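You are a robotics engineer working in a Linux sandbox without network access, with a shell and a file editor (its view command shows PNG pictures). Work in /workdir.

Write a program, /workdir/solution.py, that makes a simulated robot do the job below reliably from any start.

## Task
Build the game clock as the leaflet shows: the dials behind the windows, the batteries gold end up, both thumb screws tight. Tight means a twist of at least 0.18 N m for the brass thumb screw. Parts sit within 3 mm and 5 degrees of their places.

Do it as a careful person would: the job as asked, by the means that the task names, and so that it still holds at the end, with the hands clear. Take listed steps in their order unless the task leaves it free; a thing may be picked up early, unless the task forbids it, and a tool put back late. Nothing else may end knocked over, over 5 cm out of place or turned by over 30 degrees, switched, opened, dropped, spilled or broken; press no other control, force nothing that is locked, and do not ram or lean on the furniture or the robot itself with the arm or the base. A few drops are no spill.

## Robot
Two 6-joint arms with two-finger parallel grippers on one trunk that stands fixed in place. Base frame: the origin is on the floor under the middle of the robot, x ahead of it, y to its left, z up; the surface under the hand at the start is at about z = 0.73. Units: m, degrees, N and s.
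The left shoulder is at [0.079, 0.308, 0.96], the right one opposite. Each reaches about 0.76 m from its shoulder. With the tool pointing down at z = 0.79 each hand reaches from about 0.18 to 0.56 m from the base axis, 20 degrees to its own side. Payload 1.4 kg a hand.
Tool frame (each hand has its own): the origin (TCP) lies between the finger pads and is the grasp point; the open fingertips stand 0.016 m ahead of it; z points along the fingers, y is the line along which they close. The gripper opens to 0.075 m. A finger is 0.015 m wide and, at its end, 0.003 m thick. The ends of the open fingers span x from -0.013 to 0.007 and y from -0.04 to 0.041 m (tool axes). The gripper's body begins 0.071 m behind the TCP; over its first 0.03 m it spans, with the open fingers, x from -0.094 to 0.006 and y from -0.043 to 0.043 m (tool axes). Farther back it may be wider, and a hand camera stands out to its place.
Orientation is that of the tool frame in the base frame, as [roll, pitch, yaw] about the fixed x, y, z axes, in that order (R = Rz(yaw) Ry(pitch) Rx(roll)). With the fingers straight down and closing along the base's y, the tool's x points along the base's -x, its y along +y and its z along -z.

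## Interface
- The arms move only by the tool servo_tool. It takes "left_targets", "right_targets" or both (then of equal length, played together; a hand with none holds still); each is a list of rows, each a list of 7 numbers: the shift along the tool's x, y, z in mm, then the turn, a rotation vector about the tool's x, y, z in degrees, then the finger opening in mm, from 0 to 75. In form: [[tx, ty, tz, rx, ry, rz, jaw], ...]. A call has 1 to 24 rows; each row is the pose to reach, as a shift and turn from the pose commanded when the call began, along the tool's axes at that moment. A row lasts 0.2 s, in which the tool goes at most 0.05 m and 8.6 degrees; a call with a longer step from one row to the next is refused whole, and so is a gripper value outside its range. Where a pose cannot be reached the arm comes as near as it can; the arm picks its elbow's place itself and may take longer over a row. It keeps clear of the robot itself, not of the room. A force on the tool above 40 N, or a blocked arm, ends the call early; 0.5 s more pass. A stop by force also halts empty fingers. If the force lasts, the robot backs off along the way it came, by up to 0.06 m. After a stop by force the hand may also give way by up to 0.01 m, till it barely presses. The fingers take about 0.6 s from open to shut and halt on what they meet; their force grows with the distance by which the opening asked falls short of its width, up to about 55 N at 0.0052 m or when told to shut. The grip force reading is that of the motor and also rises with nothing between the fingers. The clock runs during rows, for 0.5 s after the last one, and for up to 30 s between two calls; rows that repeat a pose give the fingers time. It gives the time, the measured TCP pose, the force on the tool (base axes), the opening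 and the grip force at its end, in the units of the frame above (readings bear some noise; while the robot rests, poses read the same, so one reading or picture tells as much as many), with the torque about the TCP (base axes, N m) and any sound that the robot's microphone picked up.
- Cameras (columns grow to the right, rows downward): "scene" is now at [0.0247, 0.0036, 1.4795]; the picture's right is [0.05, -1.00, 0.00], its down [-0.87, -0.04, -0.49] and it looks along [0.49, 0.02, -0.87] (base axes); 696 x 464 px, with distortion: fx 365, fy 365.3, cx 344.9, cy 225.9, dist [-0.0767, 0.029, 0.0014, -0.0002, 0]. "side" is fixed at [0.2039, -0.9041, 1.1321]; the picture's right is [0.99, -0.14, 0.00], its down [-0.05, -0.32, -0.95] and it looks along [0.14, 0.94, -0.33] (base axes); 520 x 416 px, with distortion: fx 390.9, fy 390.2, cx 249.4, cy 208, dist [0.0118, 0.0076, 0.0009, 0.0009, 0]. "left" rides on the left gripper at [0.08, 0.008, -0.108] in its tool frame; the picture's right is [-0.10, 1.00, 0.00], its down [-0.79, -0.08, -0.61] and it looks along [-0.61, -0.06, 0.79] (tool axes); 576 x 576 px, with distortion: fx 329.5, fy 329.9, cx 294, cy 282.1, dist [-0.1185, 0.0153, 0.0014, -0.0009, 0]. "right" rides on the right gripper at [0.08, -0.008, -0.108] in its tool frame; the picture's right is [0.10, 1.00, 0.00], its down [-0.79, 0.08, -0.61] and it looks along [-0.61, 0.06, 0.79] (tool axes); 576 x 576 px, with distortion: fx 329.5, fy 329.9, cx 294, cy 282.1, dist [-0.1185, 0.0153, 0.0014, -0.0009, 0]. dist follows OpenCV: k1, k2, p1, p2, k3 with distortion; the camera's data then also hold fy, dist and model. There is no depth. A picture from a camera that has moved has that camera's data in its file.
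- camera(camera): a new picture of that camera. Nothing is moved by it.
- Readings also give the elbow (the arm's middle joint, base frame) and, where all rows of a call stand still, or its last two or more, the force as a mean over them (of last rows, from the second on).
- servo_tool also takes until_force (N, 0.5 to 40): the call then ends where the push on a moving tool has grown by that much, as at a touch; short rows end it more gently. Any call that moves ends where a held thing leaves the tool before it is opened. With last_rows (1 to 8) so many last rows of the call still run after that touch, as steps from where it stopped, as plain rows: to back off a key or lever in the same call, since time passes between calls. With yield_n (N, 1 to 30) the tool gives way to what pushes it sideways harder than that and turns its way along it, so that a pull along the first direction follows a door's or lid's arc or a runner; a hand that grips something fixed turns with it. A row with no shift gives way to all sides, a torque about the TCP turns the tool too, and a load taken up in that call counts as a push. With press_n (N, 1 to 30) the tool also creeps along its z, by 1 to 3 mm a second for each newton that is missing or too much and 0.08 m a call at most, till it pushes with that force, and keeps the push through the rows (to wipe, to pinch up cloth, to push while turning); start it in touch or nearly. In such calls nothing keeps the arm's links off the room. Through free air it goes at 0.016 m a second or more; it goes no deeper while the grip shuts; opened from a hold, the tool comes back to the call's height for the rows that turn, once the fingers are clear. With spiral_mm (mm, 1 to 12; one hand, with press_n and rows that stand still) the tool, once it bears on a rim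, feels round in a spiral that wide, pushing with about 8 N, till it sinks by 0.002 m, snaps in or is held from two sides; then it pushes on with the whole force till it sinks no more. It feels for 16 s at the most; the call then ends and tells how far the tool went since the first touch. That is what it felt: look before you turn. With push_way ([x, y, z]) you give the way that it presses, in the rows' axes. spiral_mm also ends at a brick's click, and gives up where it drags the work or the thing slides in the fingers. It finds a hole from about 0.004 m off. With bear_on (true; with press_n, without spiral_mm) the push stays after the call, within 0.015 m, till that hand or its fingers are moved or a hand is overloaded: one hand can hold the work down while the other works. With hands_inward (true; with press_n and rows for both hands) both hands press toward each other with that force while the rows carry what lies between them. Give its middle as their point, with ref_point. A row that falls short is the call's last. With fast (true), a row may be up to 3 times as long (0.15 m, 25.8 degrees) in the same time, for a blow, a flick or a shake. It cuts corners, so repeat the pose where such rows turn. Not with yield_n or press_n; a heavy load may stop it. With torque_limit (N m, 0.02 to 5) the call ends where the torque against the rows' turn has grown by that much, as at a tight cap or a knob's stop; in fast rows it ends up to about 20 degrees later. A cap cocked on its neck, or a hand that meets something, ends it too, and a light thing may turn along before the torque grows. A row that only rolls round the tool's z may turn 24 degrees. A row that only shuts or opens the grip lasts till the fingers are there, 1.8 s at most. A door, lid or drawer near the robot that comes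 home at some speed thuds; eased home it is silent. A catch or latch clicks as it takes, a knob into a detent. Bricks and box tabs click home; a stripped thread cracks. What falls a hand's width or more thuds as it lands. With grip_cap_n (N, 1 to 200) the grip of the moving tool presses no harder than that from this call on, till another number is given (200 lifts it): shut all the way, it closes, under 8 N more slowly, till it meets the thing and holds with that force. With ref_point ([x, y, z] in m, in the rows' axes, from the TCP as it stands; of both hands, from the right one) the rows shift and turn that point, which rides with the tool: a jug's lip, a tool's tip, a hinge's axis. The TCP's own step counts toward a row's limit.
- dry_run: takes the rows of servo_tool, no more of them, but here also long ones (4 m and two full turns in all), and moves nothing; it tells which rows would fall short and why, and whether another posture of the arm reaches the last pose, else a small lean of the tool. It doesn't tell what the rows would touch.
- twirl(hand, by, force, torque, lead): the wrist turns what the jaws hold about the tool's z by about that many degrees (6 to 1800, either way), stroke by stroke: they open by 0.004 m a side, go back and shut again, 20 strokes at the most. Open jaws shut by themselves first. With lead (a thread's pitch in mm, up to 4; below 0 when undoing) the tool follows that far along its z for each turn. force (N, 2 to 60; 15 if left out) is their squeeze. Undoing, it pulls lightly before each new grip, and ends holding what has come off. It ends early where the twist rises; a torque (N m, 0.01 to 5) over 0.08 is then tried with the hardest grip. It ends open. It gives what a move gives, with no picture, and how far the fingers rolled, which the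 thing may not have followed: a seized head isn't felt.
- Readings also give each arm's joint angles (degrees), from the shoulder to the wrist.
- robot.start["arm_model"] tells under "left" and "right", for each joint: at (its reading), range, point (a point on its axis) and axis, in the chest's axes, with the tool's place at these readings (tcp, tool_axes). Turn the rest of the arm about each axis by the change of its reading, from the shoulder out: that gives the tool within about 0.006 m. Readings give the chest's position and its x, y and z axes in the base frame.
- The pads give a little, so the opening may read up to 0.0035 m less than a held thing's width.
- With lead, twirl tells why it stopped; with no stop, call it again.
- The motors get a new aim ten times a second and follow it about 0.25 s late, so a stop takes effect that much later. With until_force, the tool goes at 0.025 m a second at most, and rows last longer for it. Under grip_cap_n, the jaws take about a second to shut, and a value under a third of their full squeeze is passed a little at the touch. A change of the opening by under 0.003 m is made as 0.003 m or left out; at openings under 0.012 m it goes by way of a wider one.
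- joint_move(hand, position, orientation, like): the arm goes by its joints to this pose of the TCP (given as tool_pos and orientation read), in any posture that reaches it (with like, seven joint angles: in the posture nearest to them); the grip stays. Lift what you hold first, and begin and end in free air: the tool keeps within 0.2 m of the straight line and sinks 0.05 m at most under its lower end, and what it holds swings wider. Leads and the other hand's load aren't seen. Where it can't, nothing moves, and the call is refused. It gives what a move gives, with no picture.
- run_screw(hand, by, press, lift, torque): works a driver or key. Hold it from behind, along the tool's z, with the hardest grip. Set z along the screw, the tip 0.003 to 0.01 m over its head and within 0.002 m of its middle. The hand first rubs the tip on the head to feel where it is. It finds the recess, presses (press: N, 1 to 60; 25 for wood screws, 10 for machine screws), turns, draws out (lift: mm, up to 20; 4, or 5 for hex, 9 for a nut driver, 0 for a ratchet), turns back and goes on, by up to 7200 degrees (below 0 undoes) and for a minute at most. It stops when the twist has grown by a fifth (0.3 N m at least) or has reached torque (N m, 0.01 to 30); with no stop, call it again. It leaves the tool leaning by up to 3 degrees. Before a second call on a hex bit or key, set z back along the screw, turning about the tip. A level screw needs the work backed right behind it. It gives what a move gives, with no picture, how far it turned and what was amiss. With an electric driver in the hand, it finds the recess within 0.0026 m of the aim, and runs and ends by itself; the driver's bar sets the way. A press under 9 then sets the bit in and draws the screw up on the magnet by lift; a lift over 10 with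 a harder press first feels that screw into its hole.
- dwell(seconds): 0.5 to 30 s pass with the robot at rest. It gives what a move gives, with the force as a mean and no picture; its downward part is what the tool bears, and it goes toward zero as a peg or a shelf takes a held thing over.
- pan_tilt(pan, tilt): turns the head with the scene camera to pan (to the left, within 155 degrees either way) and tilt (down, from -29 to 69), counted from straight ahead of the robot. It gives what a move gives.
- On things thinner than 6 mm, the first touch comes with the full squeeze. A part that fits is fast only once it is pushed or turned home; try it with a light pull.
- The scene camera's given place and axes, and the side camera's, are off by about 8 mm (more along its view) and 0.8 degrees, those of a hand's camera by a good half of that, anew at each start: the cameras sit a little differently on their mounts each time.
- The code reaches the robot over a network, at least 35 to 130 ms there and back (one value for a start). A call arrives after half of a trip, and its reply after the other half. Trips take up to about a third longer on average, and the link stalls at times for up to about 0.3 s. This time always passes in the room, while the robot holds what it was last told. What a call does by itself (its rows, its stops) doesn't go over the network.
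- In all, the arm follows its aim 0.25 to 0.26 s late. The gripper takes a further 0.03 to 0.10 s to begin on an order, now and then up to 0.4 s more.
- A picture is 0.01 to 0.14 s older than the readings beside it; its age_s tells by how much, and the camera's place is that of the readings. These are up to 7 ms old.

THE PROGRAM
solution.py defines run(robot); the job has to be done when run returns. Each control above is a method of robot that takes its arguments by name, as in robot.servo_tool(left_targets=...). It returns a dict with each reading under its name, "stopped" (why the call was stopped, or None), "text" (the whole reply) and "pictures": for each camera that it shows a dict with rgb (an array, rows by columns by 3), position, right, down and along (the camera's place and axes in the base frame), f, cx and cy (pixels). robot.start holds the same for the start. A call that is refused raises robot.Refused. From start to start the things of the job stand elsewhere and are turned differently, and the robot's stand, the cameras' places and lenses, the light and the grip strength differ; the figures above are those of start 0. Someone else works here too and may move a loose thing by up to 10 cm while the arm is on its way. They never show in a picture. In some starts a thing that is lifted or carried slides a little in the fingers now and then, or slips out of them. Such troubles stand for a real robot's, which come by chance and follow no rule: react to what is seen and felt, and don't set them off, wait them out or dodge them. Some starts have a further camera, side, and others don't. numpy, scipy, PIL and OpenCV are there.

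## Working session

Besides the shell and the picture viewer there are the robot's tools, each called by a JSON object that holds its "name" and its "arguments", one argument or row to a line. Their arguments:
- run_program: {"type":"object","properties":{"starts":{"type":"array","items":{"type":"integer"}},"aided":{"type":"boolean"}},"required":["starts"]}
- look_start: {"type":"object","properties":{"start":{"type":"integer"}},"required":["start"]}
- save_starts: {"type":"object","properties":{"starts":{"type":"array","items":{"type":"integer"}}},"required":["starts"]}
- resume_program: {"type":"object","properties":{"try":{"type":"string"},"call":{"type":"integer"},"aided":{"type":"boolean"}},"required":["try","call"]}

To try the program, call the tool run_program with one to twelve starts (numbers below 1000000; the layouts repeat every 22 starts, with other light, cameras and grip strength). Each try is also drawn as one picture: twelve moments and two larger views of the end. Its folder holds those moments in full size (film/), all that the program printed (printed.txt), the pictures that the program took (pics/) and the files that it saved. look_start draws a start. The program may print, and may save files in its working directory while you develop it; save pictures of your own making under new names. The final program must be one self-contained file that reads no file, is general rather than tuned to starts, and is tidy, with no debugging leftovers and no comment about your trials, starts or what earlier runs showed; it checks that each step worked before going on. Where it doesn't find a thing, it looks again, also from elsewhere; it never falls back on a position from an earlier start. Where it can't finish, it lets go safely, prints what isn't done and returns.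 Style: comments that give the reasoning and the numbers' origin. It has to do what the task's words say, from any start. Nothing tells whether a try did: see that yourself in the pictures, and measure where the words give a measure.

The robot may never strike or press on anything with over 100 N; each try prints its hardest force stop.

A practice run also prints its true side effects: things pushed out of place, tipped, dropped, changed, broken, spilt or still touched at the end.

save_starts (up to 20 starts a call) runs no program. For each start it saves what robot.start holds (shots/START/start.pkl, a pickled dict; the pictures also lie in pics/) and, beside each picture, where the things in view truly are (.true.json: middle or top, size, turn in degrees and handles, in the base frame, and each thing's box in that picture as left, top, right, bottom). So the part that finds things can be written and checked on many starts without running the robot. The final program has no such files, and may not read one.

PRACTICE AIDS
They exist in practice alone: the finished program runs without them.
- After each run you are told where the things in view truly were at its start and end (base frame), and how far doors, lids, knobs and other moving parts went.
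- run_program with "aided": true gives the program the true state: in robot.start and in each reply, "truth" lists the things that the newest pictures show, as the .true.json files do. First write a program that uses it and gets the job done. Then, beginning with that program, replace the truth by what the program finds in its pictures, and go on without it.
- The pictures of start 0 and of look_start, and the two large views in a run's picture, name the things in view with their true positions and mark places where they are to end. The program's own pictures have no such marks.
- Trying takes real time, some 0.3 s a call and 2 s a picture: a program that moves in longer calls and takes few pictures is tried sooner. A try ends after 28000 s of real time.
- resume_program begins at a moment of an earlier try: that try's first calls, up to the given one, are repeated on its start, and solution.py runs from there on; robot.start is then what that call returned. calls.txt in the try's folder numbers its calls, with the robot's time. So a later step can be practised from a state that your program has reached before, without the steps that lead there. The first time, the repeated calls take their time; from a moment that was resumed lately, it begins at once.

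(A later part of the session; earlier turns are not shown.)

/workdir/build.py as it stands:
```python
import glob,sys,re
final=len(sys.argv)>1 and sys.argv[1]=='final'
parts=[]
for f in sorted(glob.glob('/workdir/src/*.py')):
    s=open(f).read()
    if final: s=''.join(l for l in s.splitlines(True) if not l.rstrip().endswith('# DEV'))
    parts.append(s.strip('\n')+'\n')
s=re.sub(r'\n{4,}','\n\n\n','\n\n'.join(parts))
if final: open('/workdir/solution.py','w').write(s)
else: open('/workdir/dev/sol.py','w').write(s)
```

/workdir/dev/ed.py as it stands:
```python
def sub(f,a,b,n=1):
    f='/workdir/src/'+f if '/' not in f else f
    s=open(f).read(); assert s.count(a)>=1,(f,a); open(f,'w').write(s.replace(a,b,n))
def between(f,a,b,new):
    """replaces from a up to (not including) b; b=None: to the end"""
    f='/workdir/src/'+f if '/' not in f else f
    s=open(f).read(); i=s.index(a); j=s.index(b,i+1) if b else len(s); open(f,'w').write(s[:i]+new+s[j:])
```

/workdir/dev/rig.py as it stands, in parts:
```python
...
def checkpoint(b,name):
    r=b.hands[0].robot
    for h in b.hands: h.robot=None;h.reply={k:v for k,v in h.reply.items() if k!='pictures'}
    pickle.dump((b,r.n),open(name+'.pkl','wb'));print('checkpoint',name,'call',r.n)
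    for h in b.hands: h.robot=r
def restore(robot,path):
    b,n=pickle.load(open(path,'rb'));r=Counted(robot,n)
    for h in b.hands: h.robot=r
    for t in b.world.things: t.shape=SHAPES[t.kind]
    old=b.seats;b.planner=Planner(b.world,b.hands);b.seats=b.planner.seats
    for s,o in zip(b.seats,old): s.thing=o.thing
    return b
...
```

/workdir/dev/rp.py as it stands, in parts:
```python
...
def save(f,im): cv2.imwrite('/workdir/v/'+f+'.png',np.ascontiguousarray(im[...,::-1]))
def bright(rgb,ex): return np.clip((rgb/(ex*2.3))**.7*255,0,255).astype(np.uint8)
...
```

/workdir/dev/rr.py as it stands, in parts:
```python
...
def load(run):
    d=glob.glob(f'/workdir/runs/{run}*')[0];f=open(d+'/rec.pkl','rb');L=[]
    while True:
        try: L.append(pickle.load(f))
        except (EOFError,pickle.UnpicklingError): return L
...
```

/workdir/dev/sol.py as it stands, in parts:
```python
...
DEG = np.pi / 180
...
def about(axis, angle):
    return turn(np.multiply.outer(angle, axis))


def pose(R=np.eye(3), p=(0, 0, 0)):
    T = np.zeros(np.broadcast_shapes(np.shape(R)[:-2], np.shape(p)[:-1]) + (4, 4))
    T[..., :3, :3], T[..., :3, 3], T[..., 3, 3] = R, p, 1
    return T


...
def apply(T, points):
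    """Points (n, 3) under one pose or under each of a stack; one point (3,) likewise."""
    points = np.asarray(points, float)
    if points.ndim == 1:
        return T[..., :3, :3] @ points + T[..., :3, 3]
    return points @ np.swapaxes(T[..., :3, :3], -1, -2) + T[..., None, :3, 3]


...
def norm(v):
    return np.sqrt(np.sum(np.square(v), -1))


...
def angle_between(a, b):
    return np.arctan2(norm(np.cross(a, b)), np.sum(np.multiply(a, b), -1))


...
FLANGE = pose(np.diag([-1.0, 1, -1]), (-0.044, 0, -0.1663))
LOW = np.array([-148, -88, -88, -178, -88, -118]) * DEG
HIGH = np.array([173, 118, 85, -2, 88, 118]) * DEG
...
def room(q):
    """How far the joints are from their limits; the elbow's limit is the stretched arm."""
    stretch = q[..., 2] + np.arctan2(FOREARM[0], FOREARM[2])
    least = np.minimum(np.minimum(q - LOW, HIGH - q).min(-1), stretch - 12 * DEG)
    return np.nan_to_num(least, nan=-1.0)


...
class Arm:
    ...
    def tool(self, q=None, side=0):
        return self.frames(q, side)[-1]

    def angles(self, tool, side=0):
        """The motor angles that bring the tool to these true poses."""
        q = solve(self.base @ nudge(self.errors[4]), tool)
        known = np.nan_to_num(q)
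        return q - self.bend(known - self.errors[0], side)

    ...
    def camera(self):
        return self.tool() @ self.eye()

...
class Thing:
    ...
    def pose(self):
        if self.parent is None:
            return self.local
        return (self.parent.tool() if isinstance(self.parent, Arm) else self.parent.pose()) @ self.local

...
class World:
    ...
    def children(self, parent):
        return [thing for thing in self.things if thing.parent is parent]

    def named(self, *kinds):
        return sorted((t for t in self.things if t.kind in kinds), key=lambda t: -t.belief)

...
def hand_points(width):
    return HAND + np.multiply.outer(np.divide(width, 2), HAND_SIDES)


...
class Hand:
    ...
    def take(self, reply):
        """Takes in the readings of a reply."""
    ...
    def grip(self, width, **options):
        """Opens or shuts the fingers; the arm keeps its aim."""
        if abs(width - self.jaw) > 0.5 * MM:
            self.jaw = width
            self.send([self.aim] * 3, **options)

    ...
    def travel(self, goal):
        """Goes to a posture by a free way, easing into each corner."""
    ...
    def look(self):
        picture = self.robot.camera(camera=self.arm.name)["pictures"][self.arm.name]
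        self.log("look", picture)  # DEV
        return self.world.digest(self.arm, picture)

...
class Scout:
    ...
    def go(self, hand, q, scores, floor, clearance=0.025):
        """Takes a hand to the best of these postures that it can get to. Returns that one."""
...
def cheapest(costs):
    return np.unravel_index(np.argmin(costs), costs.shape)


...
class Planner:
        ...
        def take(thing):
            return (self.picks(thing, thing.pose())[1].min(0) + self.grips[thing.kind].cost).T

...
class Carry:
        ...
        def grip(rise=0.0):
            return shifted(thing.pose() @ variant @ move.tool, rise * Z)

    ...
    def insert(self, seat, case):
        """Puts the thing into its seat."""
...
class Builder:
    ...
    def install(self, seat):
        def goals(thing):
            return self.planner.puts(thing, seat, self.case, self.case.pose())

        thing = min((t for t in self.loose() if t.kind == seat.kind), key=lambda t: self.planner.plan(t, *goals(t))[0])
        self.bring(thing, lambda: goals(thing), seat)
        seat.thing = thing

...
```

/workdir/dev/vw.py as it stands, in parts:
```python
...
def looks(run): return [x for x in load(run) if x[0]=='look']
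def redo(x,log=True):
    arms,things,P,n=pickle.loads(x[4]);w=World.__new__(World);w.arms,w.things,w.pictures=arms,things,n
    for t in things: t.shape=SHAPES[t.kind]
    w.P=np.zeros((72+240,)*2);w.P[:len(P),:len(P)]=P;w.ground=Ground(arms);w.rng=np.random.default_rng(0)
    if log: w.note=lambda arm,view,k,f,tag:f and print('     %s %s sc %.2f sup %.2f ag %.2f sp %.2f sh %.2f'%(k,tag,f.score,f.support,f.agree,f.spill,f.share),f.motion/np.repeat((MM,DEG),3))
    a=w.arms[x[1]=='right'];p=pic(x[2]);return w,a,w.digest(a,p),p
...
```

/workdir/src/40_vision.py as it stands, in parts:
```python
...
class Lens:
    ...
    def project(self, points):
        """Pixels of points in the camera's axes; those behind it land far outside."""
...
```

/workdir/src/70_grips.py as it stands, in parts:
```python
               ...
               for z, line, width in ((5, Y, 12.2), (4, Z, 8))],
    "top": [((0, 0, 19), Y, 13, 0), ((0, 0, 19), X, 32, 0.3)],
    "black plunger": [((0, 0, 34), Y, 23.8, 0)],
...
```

{"name": "resume_program", "arguments": {
  "try": "020_start0",
  "call": 239
}}

```text
start 0: the program ran to its end; ended at 675 s after 66 calls; force stops 0; side effects: none; picture: runs/021_start0/film.png
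truly, at the start (base frame, m): wooden clock case middle [0.52, -0.025, 0.782], turned -93.0 degrees; clear dial pane middle [0.498, 0.262, 0.778], turned -110.0 degrees; clock movement middle [0.393, 0.336, 0.768], turned -1.0 degrees; blue battery middle [0.491, 0.139, 0.755], turned 164.0 degrees; black clock plunger middle [0.336, 0.451, 0.75], turned -176.0 degrees; clock movement middle [0.55, -0.243, 0.768], turned 63.0 degrees; blue battery middle [0.243, -0.35, 0.755], turned -173.0 degrees; white clock plunger middle [0.35, -0.141, 0.75], turned 53.0 degrees; orange rocker bar middle [0.277, 0.116, 0.734], turned 38.0 degrees; wooden clock top middle [0.661, -0.282, 0.745], turned -98.0 degrees; brass thumb screw middle [0.382, 0.117, 0.739], turned -160.0 degrees; brass thumb screw middle [0.427, -0.243, 0.739], turned -70.0 degrees; small parts holder middle [0.31, -0.33, 0.741], turned -90.0 degrees; small parts holder middle [0.31, 0.27, 0.741], turned -90.0 degrees; rocker rest middle [0.345, -0.03, 0.736], turned -90.0 degrees; pane holder middle [0.498, 0.261, 0.74], turned -110.0 degrees
truly, at the end (base frame, m): wooden clock case middle [0.448, -0.014, 0.782], turned -74.0 degrees; clear dial pane middle [0.42, -0.023, 0.785], turned 106.0 degrees; clock movement middle [0.425, 0.024, 0.784], turned -74.0 degrees; black clock plunger middle [0.436, 0.027, 0.85], turned 31.0 degrees; clock movement middle [0.448, -0.058, 0.784], turned -74.0 degrees; blue battery middle [0.455, 0.033, 0.801], turned 130.0 degrees; white clock plunger middle [0.46, -0.055, 0.85], turned 3.0 degrees; orange rocker bar middle [0.447, -0.015, 0.826], turned 106.0 degrees; wooden clock top middle [0.448, -0.014, 0.843], turned -74.0 degrees; brass thumb screw middle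 [0.382, 0.117, 0.739], turned -160.0 degrees; brass thumb screw middle [0.427, -0.243, 0.739], turned -70.0 degrees; rocker rest middle [0.345, -0.03, 0.736], turned -90.0 degrees; game clock leaflet middle [0.731, 0.091, 0.863], turned -89.0 degrees; small parts holder middle [0.31, -0.33, 0.741], turned -90.0 degrees; pane holder middle [0.497, 0.262, 0.74], turned -110.0 degrees; small parts holder middle [0.31, 0.27, 0.741], turned -90.0 degrees
top right cost 1.3 0 tilt 30
  look True [-0. -0. -0.] [ 0.    0.01 -0.  ]
  look True [ 0.  0. -0.] [ 0.  0. -0.]
  miss [-1.89  0.14 -1.04 -0.04 -0.45  0.03]
  width 0.0334 0.032
  held True 0.0334 [ 0.07 -0.08  0.04  0.09 -0.09 -0.02]
  over True False [ 2.28 -3.31 14.05 -0.97 -0.47 -0.03]
  near True True [ 1.23 -2.06  6.9  -0.69 -0.35 -0.06]
  peck 0 [ 0.51 -0.99 -3.47 -0.09 -0.19 -0.04]
  touch True True [ 0.34 -0.98 -3.17 -0.09 -0.15  0.  ]
  peck 1 [ 0.4  -0.48 -4.47 -0.19  0.02 -0.1 ]
  in True 0.0 [-0.4  -0.01  1.49  0.07 -0.    0.01]
  left True [-0.14  0.02  1.41 -0.05  0.07  0.01]
checkpoint seat6 call 263
black plunger left cost 0.1 3 tilt 10
  look True [-0.17 -0.05  0.13] [-0.15  0.02 -0.92]
  look True [-0.32 -0.03  0.21] [-0.05  0.04 -0.29]
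  miss [-0.39  2.75  2.12 -0.64 -0.07  0.07]
  width 0.0222 0.0238
  held True 0.0222 [ 0.43 -0.92 -0.03 -1.3   0.57  0.02]
  over True False [-0.87  1.44 30.96 -0.13  0.28  0.49]
  near True False [-0.19  1.52 21.06 -0.02 -0.13  0.26]
  peck 0 [ 1.11  0.63 -5.08  0.31 -0.2  -0.1 ]
  in True 0.0 [ 1.32  0.92  2.7   0.31 -0.37 -0.11]
  left True [ 0.33 -0.17 -3.47 -0.69  0.64 -0.  ]
checkpoint seat7 call 285
white plunger right cost 0.1 4 tilt 10
  look True [ 0.04 -0.12  0.1 ] [-0.18 -0.01 -0.9 ]
  look True [ 0.04 -0.12  0.12] [-0.16 -0.01 -0.79]
  miss [-0.85 -0.39  0.72  0.01 -0.41 -0.08]
  width 0.022 0.0238
  held True 0.022 [ 0.27  0.06 -0.44 -0.04  0.57  0.01]
  over False False [ 0.17  0.58 31.87 -0.13 -0.12  0.  ]
  near False False [-0.06 -0.22 23.16 -0.03 -0.08 -0.01]
  peck 0 [ 0.09  0.59 -5.4   0.19 -0.09  0.03]
  in True 0.0 [0.23 0.88 1.83 0.34 0.04 0.02]
  left True [-0.08 -0.06 -2.24  0.12 -0.1  -0.  ]
checkpoint seat8 call 305
t 117 cpu 19
```

```bash
cd /workdir/dev; python vw.py 021_start0 1:60,40,460 3:60,40,460 7:60,40,460 11:100,80,380 14:100,80,380 21:100,80,380 q
```

```text
22 looks
look 1
look 3
look 7
look 11
look 14
look 21
```

View /workdir/v/a.png

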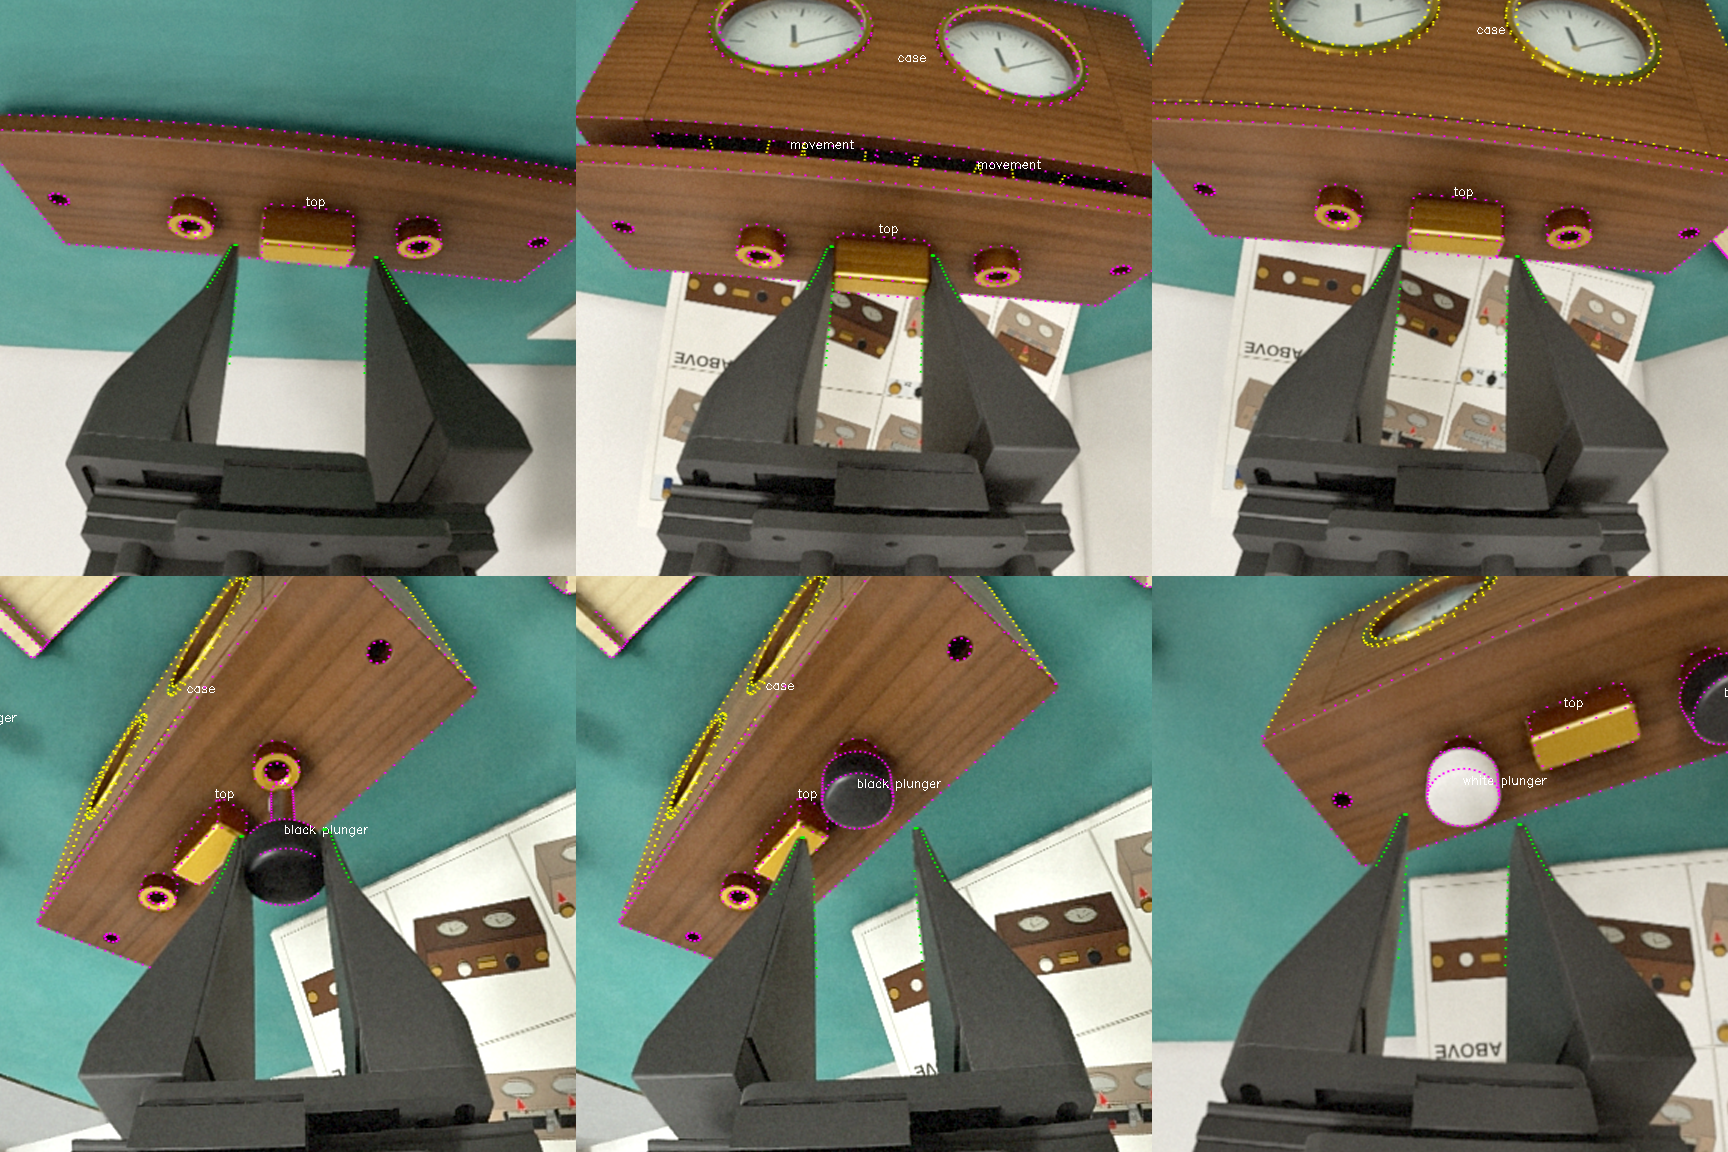

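```bash
cd /workdir; python - <<'E'
import sys; sys.path.insert(0,'dev')
from ed import *
sub('70_grips.py','((0, 0, 19), X, 32, 0.3)','((0, 0, 19), X, 34, 0.3)')
E
python build.py
cat > solution.py <<'E'
import os; os.environ['OMP_NUM_THREADS']='1'; os.environ['OPENBLAS_NUM_THREADS']='1'
import sys; sys.path.insert(0,'/workdir/dev')
from rig import *
def run(robot):
    t0=time.time()
    b=restore(robot,'/workdir/runs/021_start0/seat8.pkl')
    b.case=b.world.named('case')[0]
    for i,s in list(enumerate(b.seats))[9:]:
        b.install(s)
        checkpoint(b,'seat%d'%i)
    print('t %.0f cpu %.0f'%(time.time()-t0,time.process_time()))
E
```

```text
(no output)
```

{"name": "resume_program", "arguments": {
  "try": "021_start0",
  "call": 305
}}

```text
start 0: the program ran to its end; ended at 761 s after 42 calls; force stops 0; side effects: none; picture: runs/022_start0/film.png
truly, at the start (base frame, m): wooden clock case middle [0.52, -0.025, 0.782], turned -93.0 degrees; clear dial pane middle [0.498, 0.262, 0.778], turned -110.0 degrees; clock movement middle [0.393, 0.336, 0.768], turned -1.0 degrees; blue battery middle [0.491, 0.139, 0.755], turned 164.0 degrees; black clock plunger middle [0.336, 0.451, 0.75], turned -176.0 degrees; clock movement middle [0.55, -0.243, 0.768], turned 63.0 degrees; blue battery middle [0.243, -0.35, 0.755], turned -173.0 degrees; white clock plunger middle [0.35, -0.141, 0.75], turned 53.0 degrees; orange rocker bar middle [0.277, 0.116, 0.734], turned 38.0 degrees; wooden clock top middle [0.661, -0.282, 0.745], turned -98.0 degrees; brass thumb screw middle [0.382, 0.117, 0.739], turned -160.0 degrees; brass thumb screw middle [0.427, -0.243, 0.739], turned -70.0 degrees; small parts holder middle [0.31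, -0.33, 0.741], turned -90.0 degrees; small parts holder middle [0.31, 0.27, 0.741], turned -90.0 degrees; rocker rest middle [0.345, -0.03, 0.736], turned -90.0 degrees; pane holder middle [0.498, 0.261, 0.74], turned -110.0 degrees
truly, at the end (base frame, m): wooden clock case middle [0.448, -0.014, 0.782], turned -74.0 degrees; clear dial pane middle [0.422, -0.022, 0.785], turned 106.0 degrees; clock movement middle [0.425, 0.024, 0.784], turned -74.0 degrees; black clock plunger middle [0.436, 0.028, 0.85], turned 32.0 degrees; clock movement middle [0.45, -0.058, 0.784], turned -74.0 degrees; white clock plunger middle [0.46, -0.055, 0.85], turned 2.0 degrees; orange rocker bar middle [0.448, -0.014, 0.826], turned 106.0 degrees; wooden clock top middle [0.448, -0.014, 0.843], turned -74.0 degrees; brass thumb screw middle [0.475, -0.105, 0.847], turned 129.0 degrees; brass thumb screw middle [0.422, 0.077, 0.847], turned 69.0 degrees; rocker rest middle [0.345, -0.03, 0.736], turned -90.0 degrees; small parts holder middle [0.31, -0.33, 0.741], turned -90.0 degrees; game clock leaflet middle [0.731, 0.091, 0.863], turned -89.0 degrees; small parts holder middle [0.31, 0.27, 0.741], turned -90.0 degrees
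screw left cost 0.3 10 tilt 42
  look True [0.01 0.14 0.64] [-0.16 -0.1  -0.14]
  look True [0.01 0.2  0.63] [-0.26 -0.22 -0.24]
  miss [ 0.26  0.33 -0.74  0.05 -0.08 -0.03]
  width 0.0222 0.023600000000000003
  held True 0.0222 [-0.21 -0.17  0.12  0.19  0.22 -0.  ]
  over False False [-4.11 -5.88 14.84 -1.25  1.02  0.01]
  near False False [ 0.19  1.03 11.89  0.23  0.03  0.05]
  peck 0 [ 0.58  1.62 -6.72  0.41 -0.21 -0.04]
  in False 0.0 [ 0.61  0.01  0.61 -0.16  0.11 -0.06]
  left True [ 0.16 -0.12  2.38  1.18  1.24 -0.  ]
checkpoint seat9 call 327
screw left cost 0.6 2 tilt 36
  look True [0.02 0.15 0.12] [ 0.2  -0.12 -0.33]
  look True [0.14 0.21 0.12] [ 0.16 -0.45 -0.33]
  miss [ 7.05 -0.36 -8.39 -0.13  0.76 -0.07]
  width 0.0207 0.023600000000000003
  held True 0.0207 [ 0.87  0.87 -0.56  1.04 -0.99  0.26]
  over True False [ 0.02 -1.62 16.43 -0.22 -0.03  0.5 ]
  near True False [ 2.9   0.53 10.63  0.3  -0.65  0.04]
  peck 0 [ 1.5   1.42 -4.74  0.3  -0.3   0.03]
  in True 0.0 [ 0.73  1.1  -0.88  0.1   0.06 -0.34]
  left True [ 0.27  0.38 -0.32  0.17 -1.01  0.  ]
checkpoint seat10 call 347
t 86 cpu 16
```

```bash
cd /workdir/dev; python vw.py 022_start0 4:170,150,240 6:170,150,240 8:100,80,380 9:170,150,240 11:170,150,240 13:170,150,240 q; tail -32 ../runs/022_start0/calls.txt | cut -c1-200 | head -20
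```

```text
14 looks
look 4
look 6
look 8
look 9
look 11
look 13
316 705.8 s camera
317 712.4 s servo_tool
318 714.8 s servo_tool
319 714.9 s camera
320 716.7 s servo_tool
321 716.8 s camera
322 719.6 s servo_tool
323 720.5 s servo_tool
324 720.6 s camera
325 723.0 s servo_tool
326 725.0 s servo_tool
327 725.1 s camera
328 727.2 s servo_tool
329 732.4 s servo_tool
330 732.5 s camera
331 734.9 s servo_tool
332 734.9 s camera
333 737.0 s servo_tool
334 738.4 s servo_tool
335 741.3 s servo_tool
```

View /workdir/v/a.png

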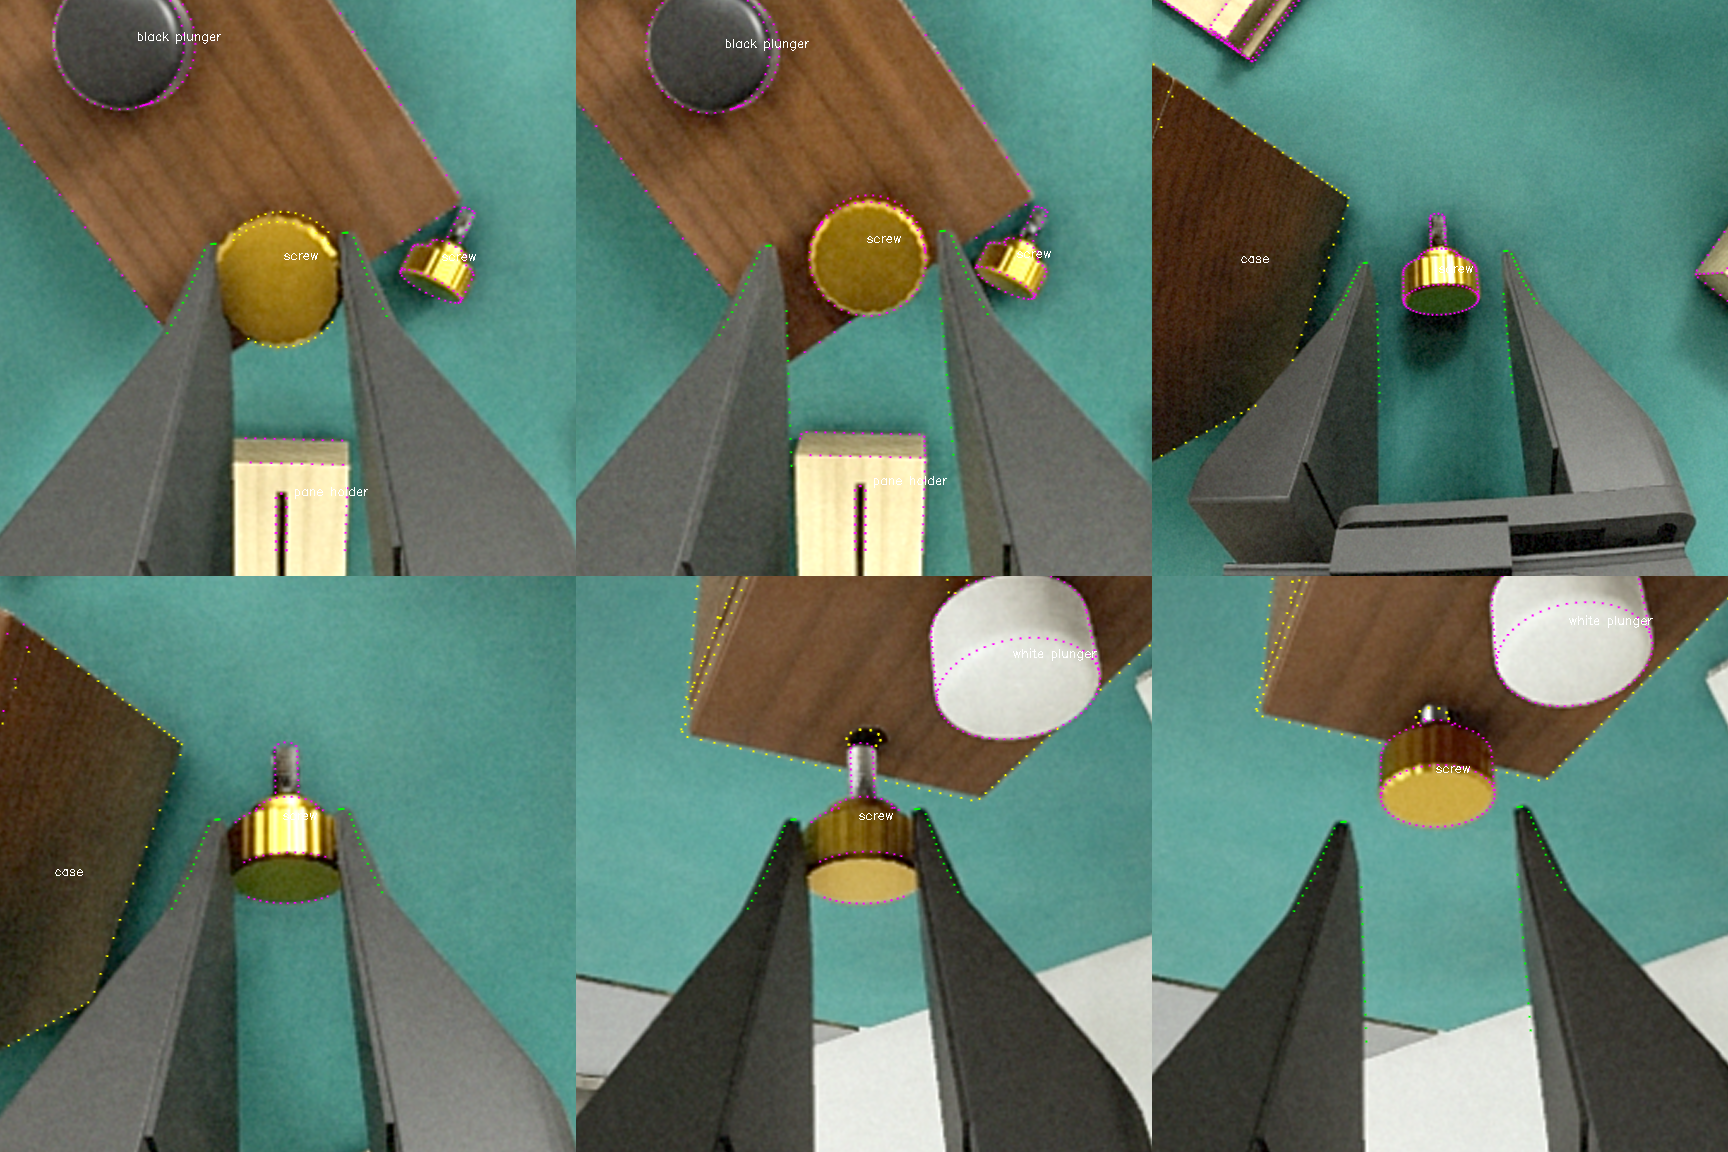

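```bash
cd /workdir/dev; cat > t30.py <<'E'
from rr import *
L=load('022_start0')
n=0
for x in L:
    if x[0]=='look': n+=1;print('look',n-1)
    if 7<=n<=10:
        if x[0]=='follow': print(x[1],'want',x[2]/DEG,'aim',x[3]/DEG,'push',x[4],'got',x[5]/DEG)
        if x[0]=='read': print('   ',x[1]['left_tool_pos'],x[1]['left_contact_force'],x[1]['stopped'],x[1]['text'][-150:].replace('\n',' ') if 'sound' in x[1]['text'] else '')
E
python t30.py; ls ../runs/022_start0/film
```

```text
look 0
look 1
look 2
look 3
look 4
look 5
look 6
    [0.4233, 0.0787, 0.8925] [-0.4, 0.7, -2.1] None 
    [0.3942, 0.1274, 0.7924] [-4.7, 2.1, 0.5] None 
left want [-11.02  60.7  -18.32 -18.72 -28.42  44.6 ] aim [-11.28  61.54 -19.13 -19.28 -28.73  44.77] push [-1.  1. -1. -1. -1.  1.] got [-11.02  60.64 -18.39 -18.85 -28.11  44.4 ]
look 7
    [0.3901, 0.1244, 0.7643] [-0.3, 0.9, 1.5] None 
left want [-11.43  64.1  -17.97 -22.36 -28.11  45.19] aim [-11.69  64.97 -17.76 -22.87 -28.52  45.43] push [-1.    1.    1.   -1.   -0.98  1.  ] got [-11.54  63.97 -17.68 -22.57 -28.22  44.92]
look 8
    [0.3904, 0.1244, 0.7633] [-4.5, 1.1, 5.1] None 
left want [-11.53  65.46 -17.92 -24.02 -27.84  45.34] aim [-11.74  66.37 -18.71 -24.45 -27.7   45.68] push [-0.92  1.   -1.   -1.    1.    1.  ] got [-11.52  64.59 -18.48 -21.91 -28.21  45.08]
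    [0.3918, 0.1235, 0.7626] [-4.2, 0.9, 5.7] None 
    [0.3918, 0.1232, 0.8003] [0.0, -0.8, -2.4] None 
left want [-11.54  59.52 -18.48 -17.27 -28.31  45.22] aim [-11.7   58.61 -19.05 -16.87 -28.16  45.55] push [-0.66 -1.   -0.9   1.    1.    0.72] got [-11.65  59.93 -18.7  -17.36 -28.22  45.26]
look 9
    [0.419, 0.0143, 0.9516] [-6.3, 5.0, -3.2] None 
    [0.4614, -0.0984, 0.8928] [-7.5, 7.9, -2.9] None 
left want [-44.24  54.27 -43.71 -39.95  -1.81  -0.89] aim [-44.47  55.41 -44.34 -40.77  -1.58  -0.72] push [-1.    1.   -1.   -1.    1.    0.27] got [-44.3   54.94 -44.07 -39.75  -1.79  -0.53]
look 10
look 11
look 12
look 13
00_548s.png
01_582s.png
02_582s.png
03_615s.png
04_615s.png
05_650s.png
06_650s.png
07_686s.png
08_686s.png
09_723s.png
10_723s.png
11_761s.png
```

View /workdir/runs/022_start0/film.png

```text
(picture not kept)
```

```bash
cd /workdir/dev; cat > t31.py <<'E'
from vw import *
L=looks('022_start0')
w,a,v,p=redo(L[8],False)
T=a.tool()
print(T)
for t in [w.named('case')[0]]+w.children(w.named('case')[0]):
    P=apply(inv(T)@t.pose(),t.shape.body)
    H=hand_points(a.width)
    d=norm(P[:,None]-H)-HAND_RADII
    i,j=cheapest(d);print(t.kind,'%.1f'%(d[i,j]*1000),P[i]*1000,H[j]*1000,HAND_RADII[j]*1000)
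E
python t31.py; python - <<'E'
import cv2
im=cv2.imread('/workdir/runs/022_start0/film/09_723s.png');print(im.shape)
E
ls /workdir/pics /workdir/runs/00* | head -60
```

```text
[[-0.63 -0.64 -0.44  0.39]
 [-0.52  0.77 -0.37  0.12]
 [ 0.58 -0.   -0.81  0.76]
 [ 0.    0.    0.    1.  ]]
case 16.0 [  8.86 -60.42 -58.07] [  6.5 -44.6 -59. ] 0.0
pane 45.3 [ 28.95 -58.16  31.86] [  6.5 -22.1  16. ] 0.0
movement 50.2 [ 22.7  -67.42  30.22] [  6.5 -22.1  16. ] 0.0
rocker 73.4 [ 52.11 -96.21 -33.59] [  6.5 -44.6 -59. ] 0.0
battery 160.0 [  71.16 -183.83  -13.77] [  6.5 -44.6 -59. ] 0.0
black plunger 82.6 [ 82.98 -93.23 -66.74] [  90.    0. -120.] 25.0
screw 42.5 [ 66.24 -46.21 -76.86] [  90.    0. -120.] 25.0
white plunger 162.2 [ 102.52 -173.59  -37.65] [  6.5 -44.6 -59. ] 0.0
top 19.6 [ 19.59 -60.39 -73.29] [ -5. -36. -85.] 17.0
movement 135.7 [  50.78 -145.49   50.95] [  6.5 -22.1  16. ] 0.0
battery 74.6 [  41.6  -105.99  -35.31] [  6.5 -44.6 -59. ] 0.0
(400, 640, 3)
/workdir/pics:

/workdir/runs/003_start0:
calls.txt
film
film.png
pics
printed.txt
solution.py

/workdir/runs/004_start4:
calls.txt
film
film.png
log.pkl
pics
printed.txt
solution.py

/workdir/runs/006_start26:
calls.txt
film
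film.png
log.pkl
pics
printed.txt
solution.py

/workdir/runs/006_start4:
calls.txt
film
film.png
log.pkl
pics
printed.txt
solution.py

/workdir/runs/006_start48:
calls.txt
film
film.png
log.pkl
pics
printed.txt
solution.py

/workdir/runs/007_start26:
calls.txt
film
film.png
log.pkl
pics
printed.txt
solution.py

/workdir/runs/008_start4:
calls.txt
film
film.png
log.pkl
```

```bash
cd /workdir/dev; sed -i "s/for t in \[w.named('case')\[0\]\]+w.children(w.named('case')\[0\]):/for t in w.children(None):/" t31.py; python t31.py; python - <<'E'
import sys; sys.path.insert(0,'/workdir/dev')
from vw import *
L=looks('022_start0')
w,a,v,p=redo(L[8],False)
T=a.tool();H=apply(T,hand_points(a.width));z=H[:,2]-HAND_RADII-TABLE
i=np.argsort(z*(HAND_RADII>0)+(HAND_RADII==0))[:5];print(z[i]*1000,HAND[i]*1000,H[i])
print(T[:3,3]*1000)
E
ls /workdir/shots/0/pics; ls /workdir/runs/008_start4/pics | head -30
```

```text
[[-0.63 -0.64 -0.44  0.39]
 [-0.52  0.77 -0.37  0.12]
 [ 0.58 -0.   -0.81  0.76]
 [ 0.    0.    0.    1.  ]]
case 16.0 [  8.86 -60.42 -58.07] [  6.5 -44.6 -59. ] 0.0
holder 63.6 [-4.16 86.75 11.61] [-2.1 23.6  4. ] 0.0
pane holder 19.2 [-103.08   19.98  -55.63] [-82.  18. -85.] 17.0
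screw 8.4 [-7.12 11.36 14.93] [-6.  19.6 16. ] 0.0
holder 357.0 [ 230.35 -246.4   180.45] [  6.5 -22.1  16. ] 0.0
rocker rest 90.5 [ 56.98 -61.93  79.72] [  6.5 -22.1  16. ] 0.0
[38.88 38.95 39.03 39.11 39.18] [[-82.  36. -85.]
 [-82.  18. -85.]
 [-82.   0. -85.]
 [-82. -18. -85.]
 [-82. -36. -85.]] [[0.45 0.22 0.79]
 [0.47 0.21 0.79]
 [0.48 0.19 0.79]
 [0.49 0.18 0.79]
 [0.5  0.17 0.79]]
[388.22 119.73 764.43]
000_left.json
000_left.png
000_left.true.json
000_right.json
000_right.png
000_right.true.json
000_scene.json
000_scene.png
000_scene.true.json
000_side.json
000_side.png
000_side.true.json
000_left.json
000_left.png
000_right.json
000_right.png
000_scene.json
000_scene.png
000_side.json
000_side.png
005_left.json
005_left.png
007_left.json
007_left.png
009_left.json
009_left.png
011_left.json
011_left.png
014_left.json
014_left.png
015_scene.json
015_scene.png
017_left.json
017_left.png
018_scene.json
018_scene.png
020_left.json
020_left.png
022_left.json
022_left.png
025_left.json
025_left.png
```

```bash
cd /workdir; cat > solution.py <<'E'
import os; os.environ['OMP_NUM_THREADS']='1'; os.environ['OPENBLAS_NUM_THREADS']='1'
import sys; sys.path.insert(0,'/workdir/dev')
from rig import *
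def run(robot):
    print(robot.start['text'])
    for c in ('scene','side','left'): robot.camera(camera=c)
    b=restore(robot,'/workdir/runs/022_start0/seat9.pkl')
    h=b.hands[1]
    h.take(robot.start)
    print(h.arm.q/DEG,b.hands[0].arm.q/DEG)
    tgt=np.array([.40,.11,.83])
    for eye in ([.22,-.03,.86],[.2,.05,.80]):
        q=b.scout.pool[h];C=h.arm.tool(q)@h.arm.eye()
        c=norm(C[:,:3,3]-(.27,-.08,.93))+.25*angle_between(C[:,:3,2],tgt-C[:,:3,3])
        b.scout.go(h,q,1/c,.03);h.look();break
E
```

```text
(no output)
```

{"name": "resume_program", "arguments": {
  "try": "022_start0",
  "call": 333
}}

```text
start 0: the program ran to its end; ended at 751 s after 6 calls; force stops 0; side effects: gc pane holder is still touched; picture: runs/023_start0/film.png
truly, at the start (base frame, m): wooden clock case middle [0.52, -0.025, 0.782], turned -93.0 degrees; clear dial pane middle [0.498, 0.262, 0.778], turned -110.0 degrees; clock movement middle [0.393, 0.336, 0.768], turned -1.0 degrees; blue battery middle [0.491, 0.139, 0.755], turned 164.0 degrees; black clock plunger middle [0.336, 0.451, 0.75], turned -176.0 degrees; clock movement middle [0.55, -0.243, 0.768], turned 63.0 degrees; blue battery middle [0.243, -0.35, 0.755], turned -173.0 degrees; white clock plunger middle [0.35, -0.141, 0.75], turned 53.0 degrees; orange rocker bar middle [0.277, 0.116, 0.734], turned 38.0 degrees; wooden clock top middle [0.661, -0.282, 0.745], turned -98.0 degrees; brass thumb screw middle [0.382, 0.117, 0.739], turned -160.0 degrees; brass thumb screw middle [0.427, -0.243, 0.739], turned -70.0 degrees; small parts holder middle [0.31, -0.33, 0.741], turned -90.0 degrees; small parts holder middle [0.31, 0.27, 0.741], turned -90.0 degrees;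 rocker rest middle [0.345, -0.03, 0.736], turned -90.0 degrees; pane holder middle [0.498, 0.261, 0.74], turned -110.0 degrees
truly, at the end (base frame, m): wooden clock case middle [0.449, -0.014, 0.782], turned -74.0 degrees; clear dial pane middle [0.422, -0.022, 0.785], turned 106.0 degrees; clock movement middle [0.425, 0.025, 0.784], turned -74.0 degrees; black clock plunger middle [0.436, 0.028, 0.85], turned 32.0 degrees; clock movement middle [0.451, -0.058, 0.784], turned -73.0 degrees; white clock plunger middle [0.461, -0.055, 0.85], turned 3.0 degrees; wooden clock top middle [0.449, -0.013, 0.843], turned -74.0 degrees; brass thumb screw middle [0.382, 0.117, 0.739], turned -160.0 degrees; brass thumb screw middle [0.422, 0.077, 0.847], turned 70.0 degrees; rocker rest middle [0.345, -0.03, 0.736], turned -90.0 degrees; small parts holder middle [0.31, 0.27, 0.741], turned -90.0 degrees; pane holder middle [0.497, 0.262, 0.74], turned -110.0 degrees; game clock leaflet middle [0.731, 0.091, 0.863], turned -89.0 degrees; small parts holder middle [0.31, -0.33, 0.741], turned -90.0 degrees
time_s: 737.0
left_tool_pos: [0.3903, 0.1253, 0.763]
left_orientation: [-179.0, -36.4, -140.5]
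left_contact_force: [-4.8, 1.2, 5.2]
left_ft_torque: [0.18, -0.49, 0.16]
left_width: 0.0392
left_grip_force: 0.0
left_joint angles: [11.4, 64.4, 0.0, 71.9, 67.8, 61.8, 45.1]
left_elbow: [0.313, 0.2491, 1.074]
right_tool_pos: [0.2154, -0.4561, 1.0762]
right_orientation: [-179.8, 20.1, 135.1]
right_contact_force: [1.2, -1.2, 1.1]
right_ft_torque: [-0.02, 0.0, -0.04]
right_width: 0.031
right_grip_force: 0.0
right_joint angles: [-45.0, -15.7, 0.0, 95.4, 80.2, 90.1, -0.1]
right_elbow: [0.0241, -0.264, 1.2141]
left joints allow a turn about the tool's z of: [170.0, -70.0]
chest position: [-0.0, -0.0, 0.9601]
chest axes: [[1.0, 0.0, 0.0001], [0.0, 1.0, 0.0], [-0.0001, 0.0, 1.0]]
head pan, tilt: [2.9, 60.8]
[-44.98 -15.68   5.39  -9.81  -0.17   0.08] [-11.41  64.45 -18.17 -22.14 -28.13  45.11]
```

```bash
cd /workdir/dev; ls ../runs/023_start0/pics; python - <<'E'
import sys; sys.path.insert(0,'/workdir/dev')
from vw import *
L=looks('023_start0');w,a,v,p=redo(L[0],False)
o=w.arms[0];k=2
im=cv2.resize(bright(p['rgb'],v.exposure),None,fx=k,fy=k,interpolation=cv2.INTER_CUBIC)
P=apply(inv(a.camera())@o.tool(),hand_points(o.width));uv=a.lens.project(P)
for u,r,z in zip(uv,HAND_RADII,P[:,2]): cv2.circle(im,tuple((u*k).astype(int)),max(1,int(r*330/z*k)),(255,0,0))
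s=cv2.imread(sorted(glob.glob('/workdir/runs/023_start0/pics/*_side.png'))[-1])[...,::-1]
s=cv2.resize(s[100:290,200:440],(1152,912),interpolation=cv2.INTER_CUBIC)
save('a',np.hstack([im[:912],s]))
E
```

```text
388_scene.json
388_scene.png
389_side.json
389_side.png
390_left.json
390_left.png
393_right.json
393_right.png
```

View /workdir/v/a.png

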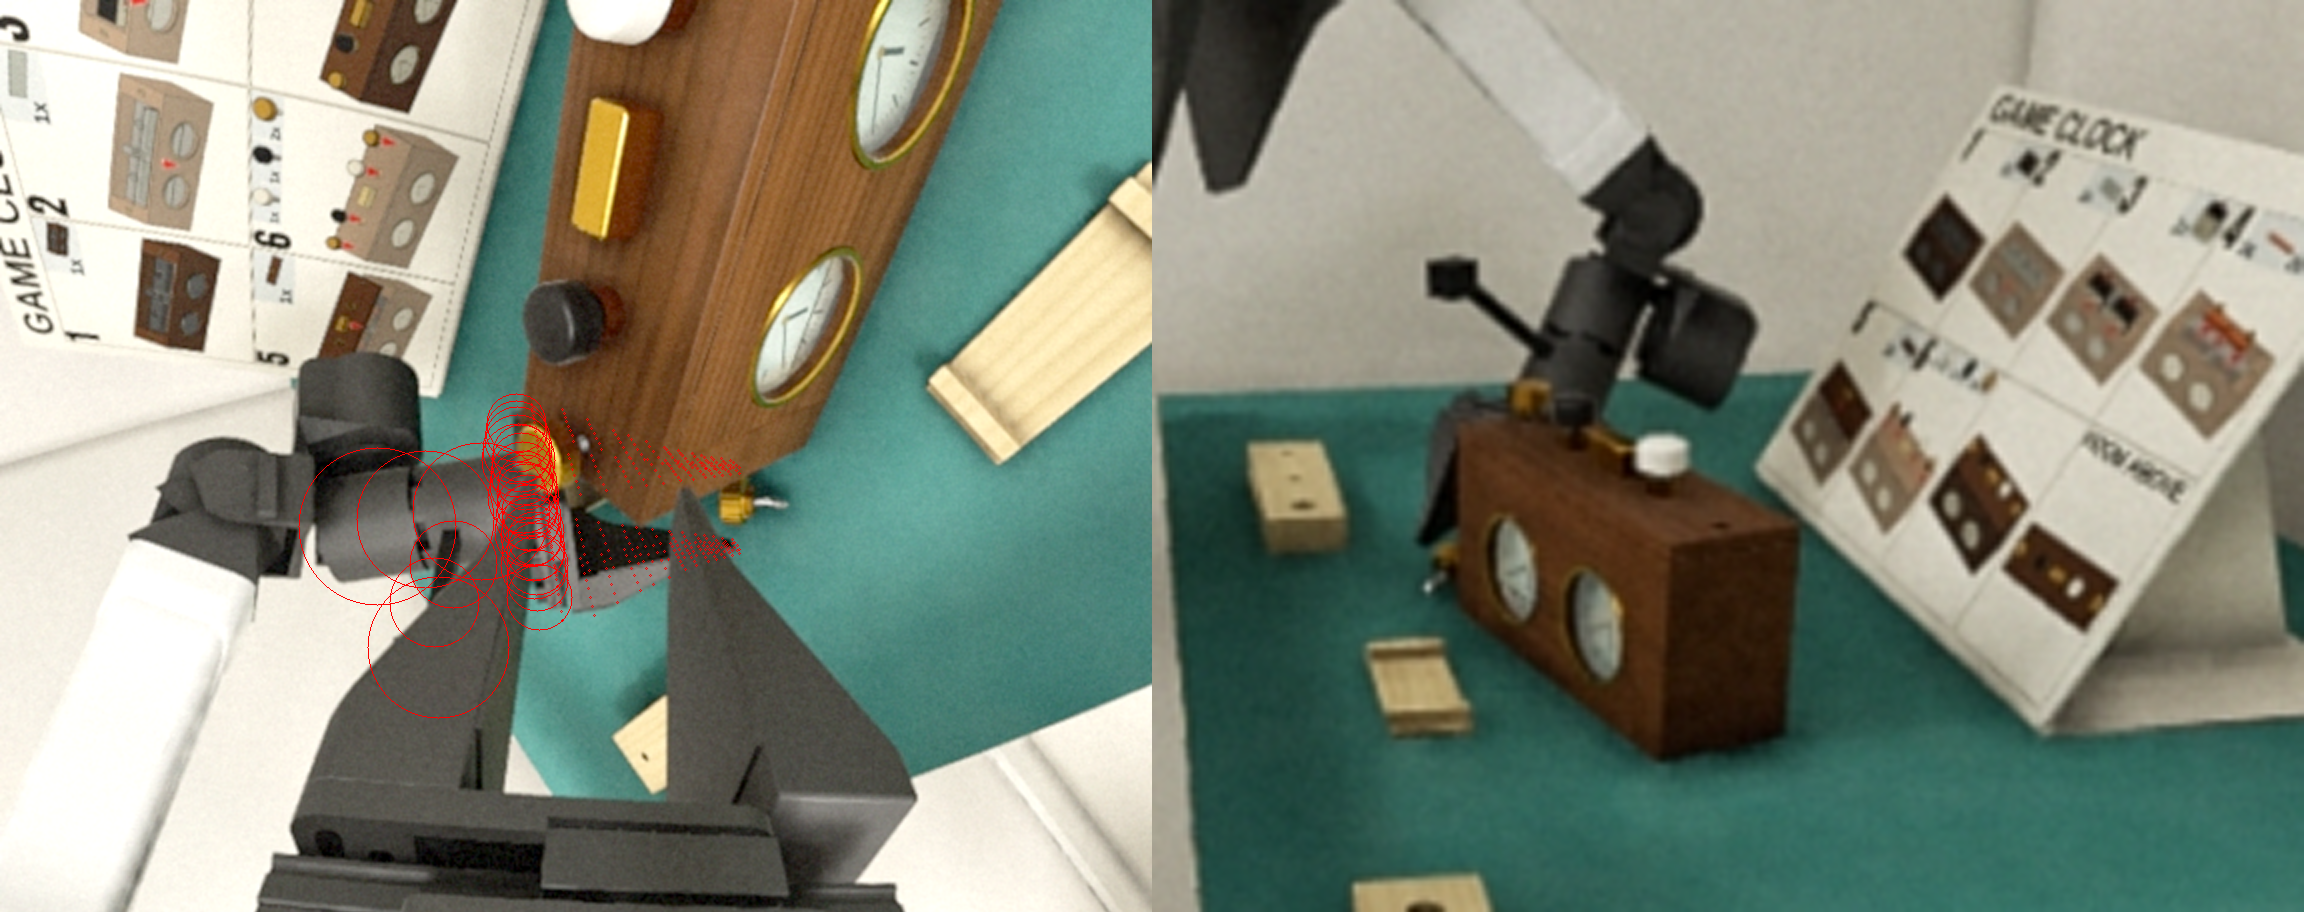

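```bash
cd /workdir; cat > solution.py <<'E'
import os; os.environ['OMP_NUM_THREADS']='1'; os.environ['OPENBLAS_NUM_THREADS']='1'
import sys; sys.path.insert(0,'/workdir/dev')
from rig import *
def run(robot):
    b=restore(robot,'/workdir/runs/022_start0/seat10.pkl')
    l,h=b.hands
    l.grip(.04)
    for roll in (0,90,-45):
        T=pose(about(Z,roll*DEG)@FLANGE[:3,:3],(.30,.20,.93))
        l.travel(l.arm.angles(T))
        if roll==0:
            tgt=apply(T,(-.04,0,-.09))
            q=np.random.default_rng(1).uniform(LOW*.9,HIGH*.9,(300000,6));q=q[room(q)>5*DEG];C=h.arm.tool(q)@h.arm.eye()
            c=norm(C[:,:3,3]-tgt-(0,-.3,-.03))+.25*angle_between(C[:,:3,2]-.25*C[:,:3,1],tgt-C[:,:3,3])
            print(c.min(),b.scout.go(h,q,1/c,.14))
        h.look()
E
```

```text
(no output)
```

{"name": "resume_program", "arguments": {
  "try": "022_start0",
  "call": 347
}}

```text
start 0: the program ran to its end; ended at 792 s after 10 calls; force stops 0; side effects: none; picture: runs/024_start0/film.png
truly, at the start (base frame, m): wooden clock case middle [0.52, -0.025, 0.782], turned -93.0 degrees; clear dial pane middle [0.498, 0.262, 0.778], turned -110.0 degrees; clock movement middle [0.393, 0.336, 0.768], turned -1.0 degrees; blue battery middle [0.491, 0.139, 0.755], turned 164.0 degrees; black clock plunger middle [0.336, 0.451, 0.75], turned -176.0 degrees; clock movement middle [0.55, -0.243, 0.768], turned 63.0 degrees; blue battery middle [0.243, -0.35, 0.755], turned -173.0 degrees; white clock plunger middle [0.35, -0.141, 0.75], turned 53.0 degrees; orange rocker bar middle [0.277, 0.116, 0.734], turned 38.0 degrees; wooden clock top middle [0.661, -0.282, 0.745], turned -98.0 degrees; brass thumb screw middle [0.382, 0.117, 0.739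], turned -160.0 degrees; brass thumb screw middle [0.427, -0.243, 0.739], turned -70.0 degrees; small parts holder middle [0.31, -0.33, 0.741], turned -90.0 degrees; small parts holder middle [0.31, 0.27, 0.741], turned -90.0 degrees; rocker rest middle [0.345, -0.03, 0.736], turned -90.0 degrees; pane holder middle [0.498, 0.261, 0.74], turned -110.0 degrees
truly, at the end (base frame, m): wooden clock case middle [0.448, -0.014, 0.782], turned -74.0 degrees; clear dial pane middle [0.422, -0.023, 0.785], turned 107.0 degrees; clock movement middle [0.425, 0.024, 0.784], turned -73.0 degrees; black clock plunger middle [0.436, 0.027, 0.85], turned 32.0 degrees; clock movement middle [0.451, -0.058, 0.784], turned -73.0 degrees; white clock plunger middle [0.461, -0.055, 0.85], turned 3.0 degrees; wooden clock top middle [0.449, -0.014, 0.843], turned -74.0 degrees; brass thumb screw middle [0.475, -0.105, 0.847], turned 126.0 degrees; brass thumb screw middle [0.422, 0.077, 0.847], turned 70.0 degrees; small parts holder middle [0.31, 0.27, 0.741], turned -90.0 degrees; pane holder middle [0.498, 0.262, 0.74], turned -110.0 degrees; rocker rest middle [0.345, -0.03, 0.736], turned -90.0 degrees
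0.04468755432503991 [ 0.52  0.18  0.26 -1.32  1.23  0.33]
```

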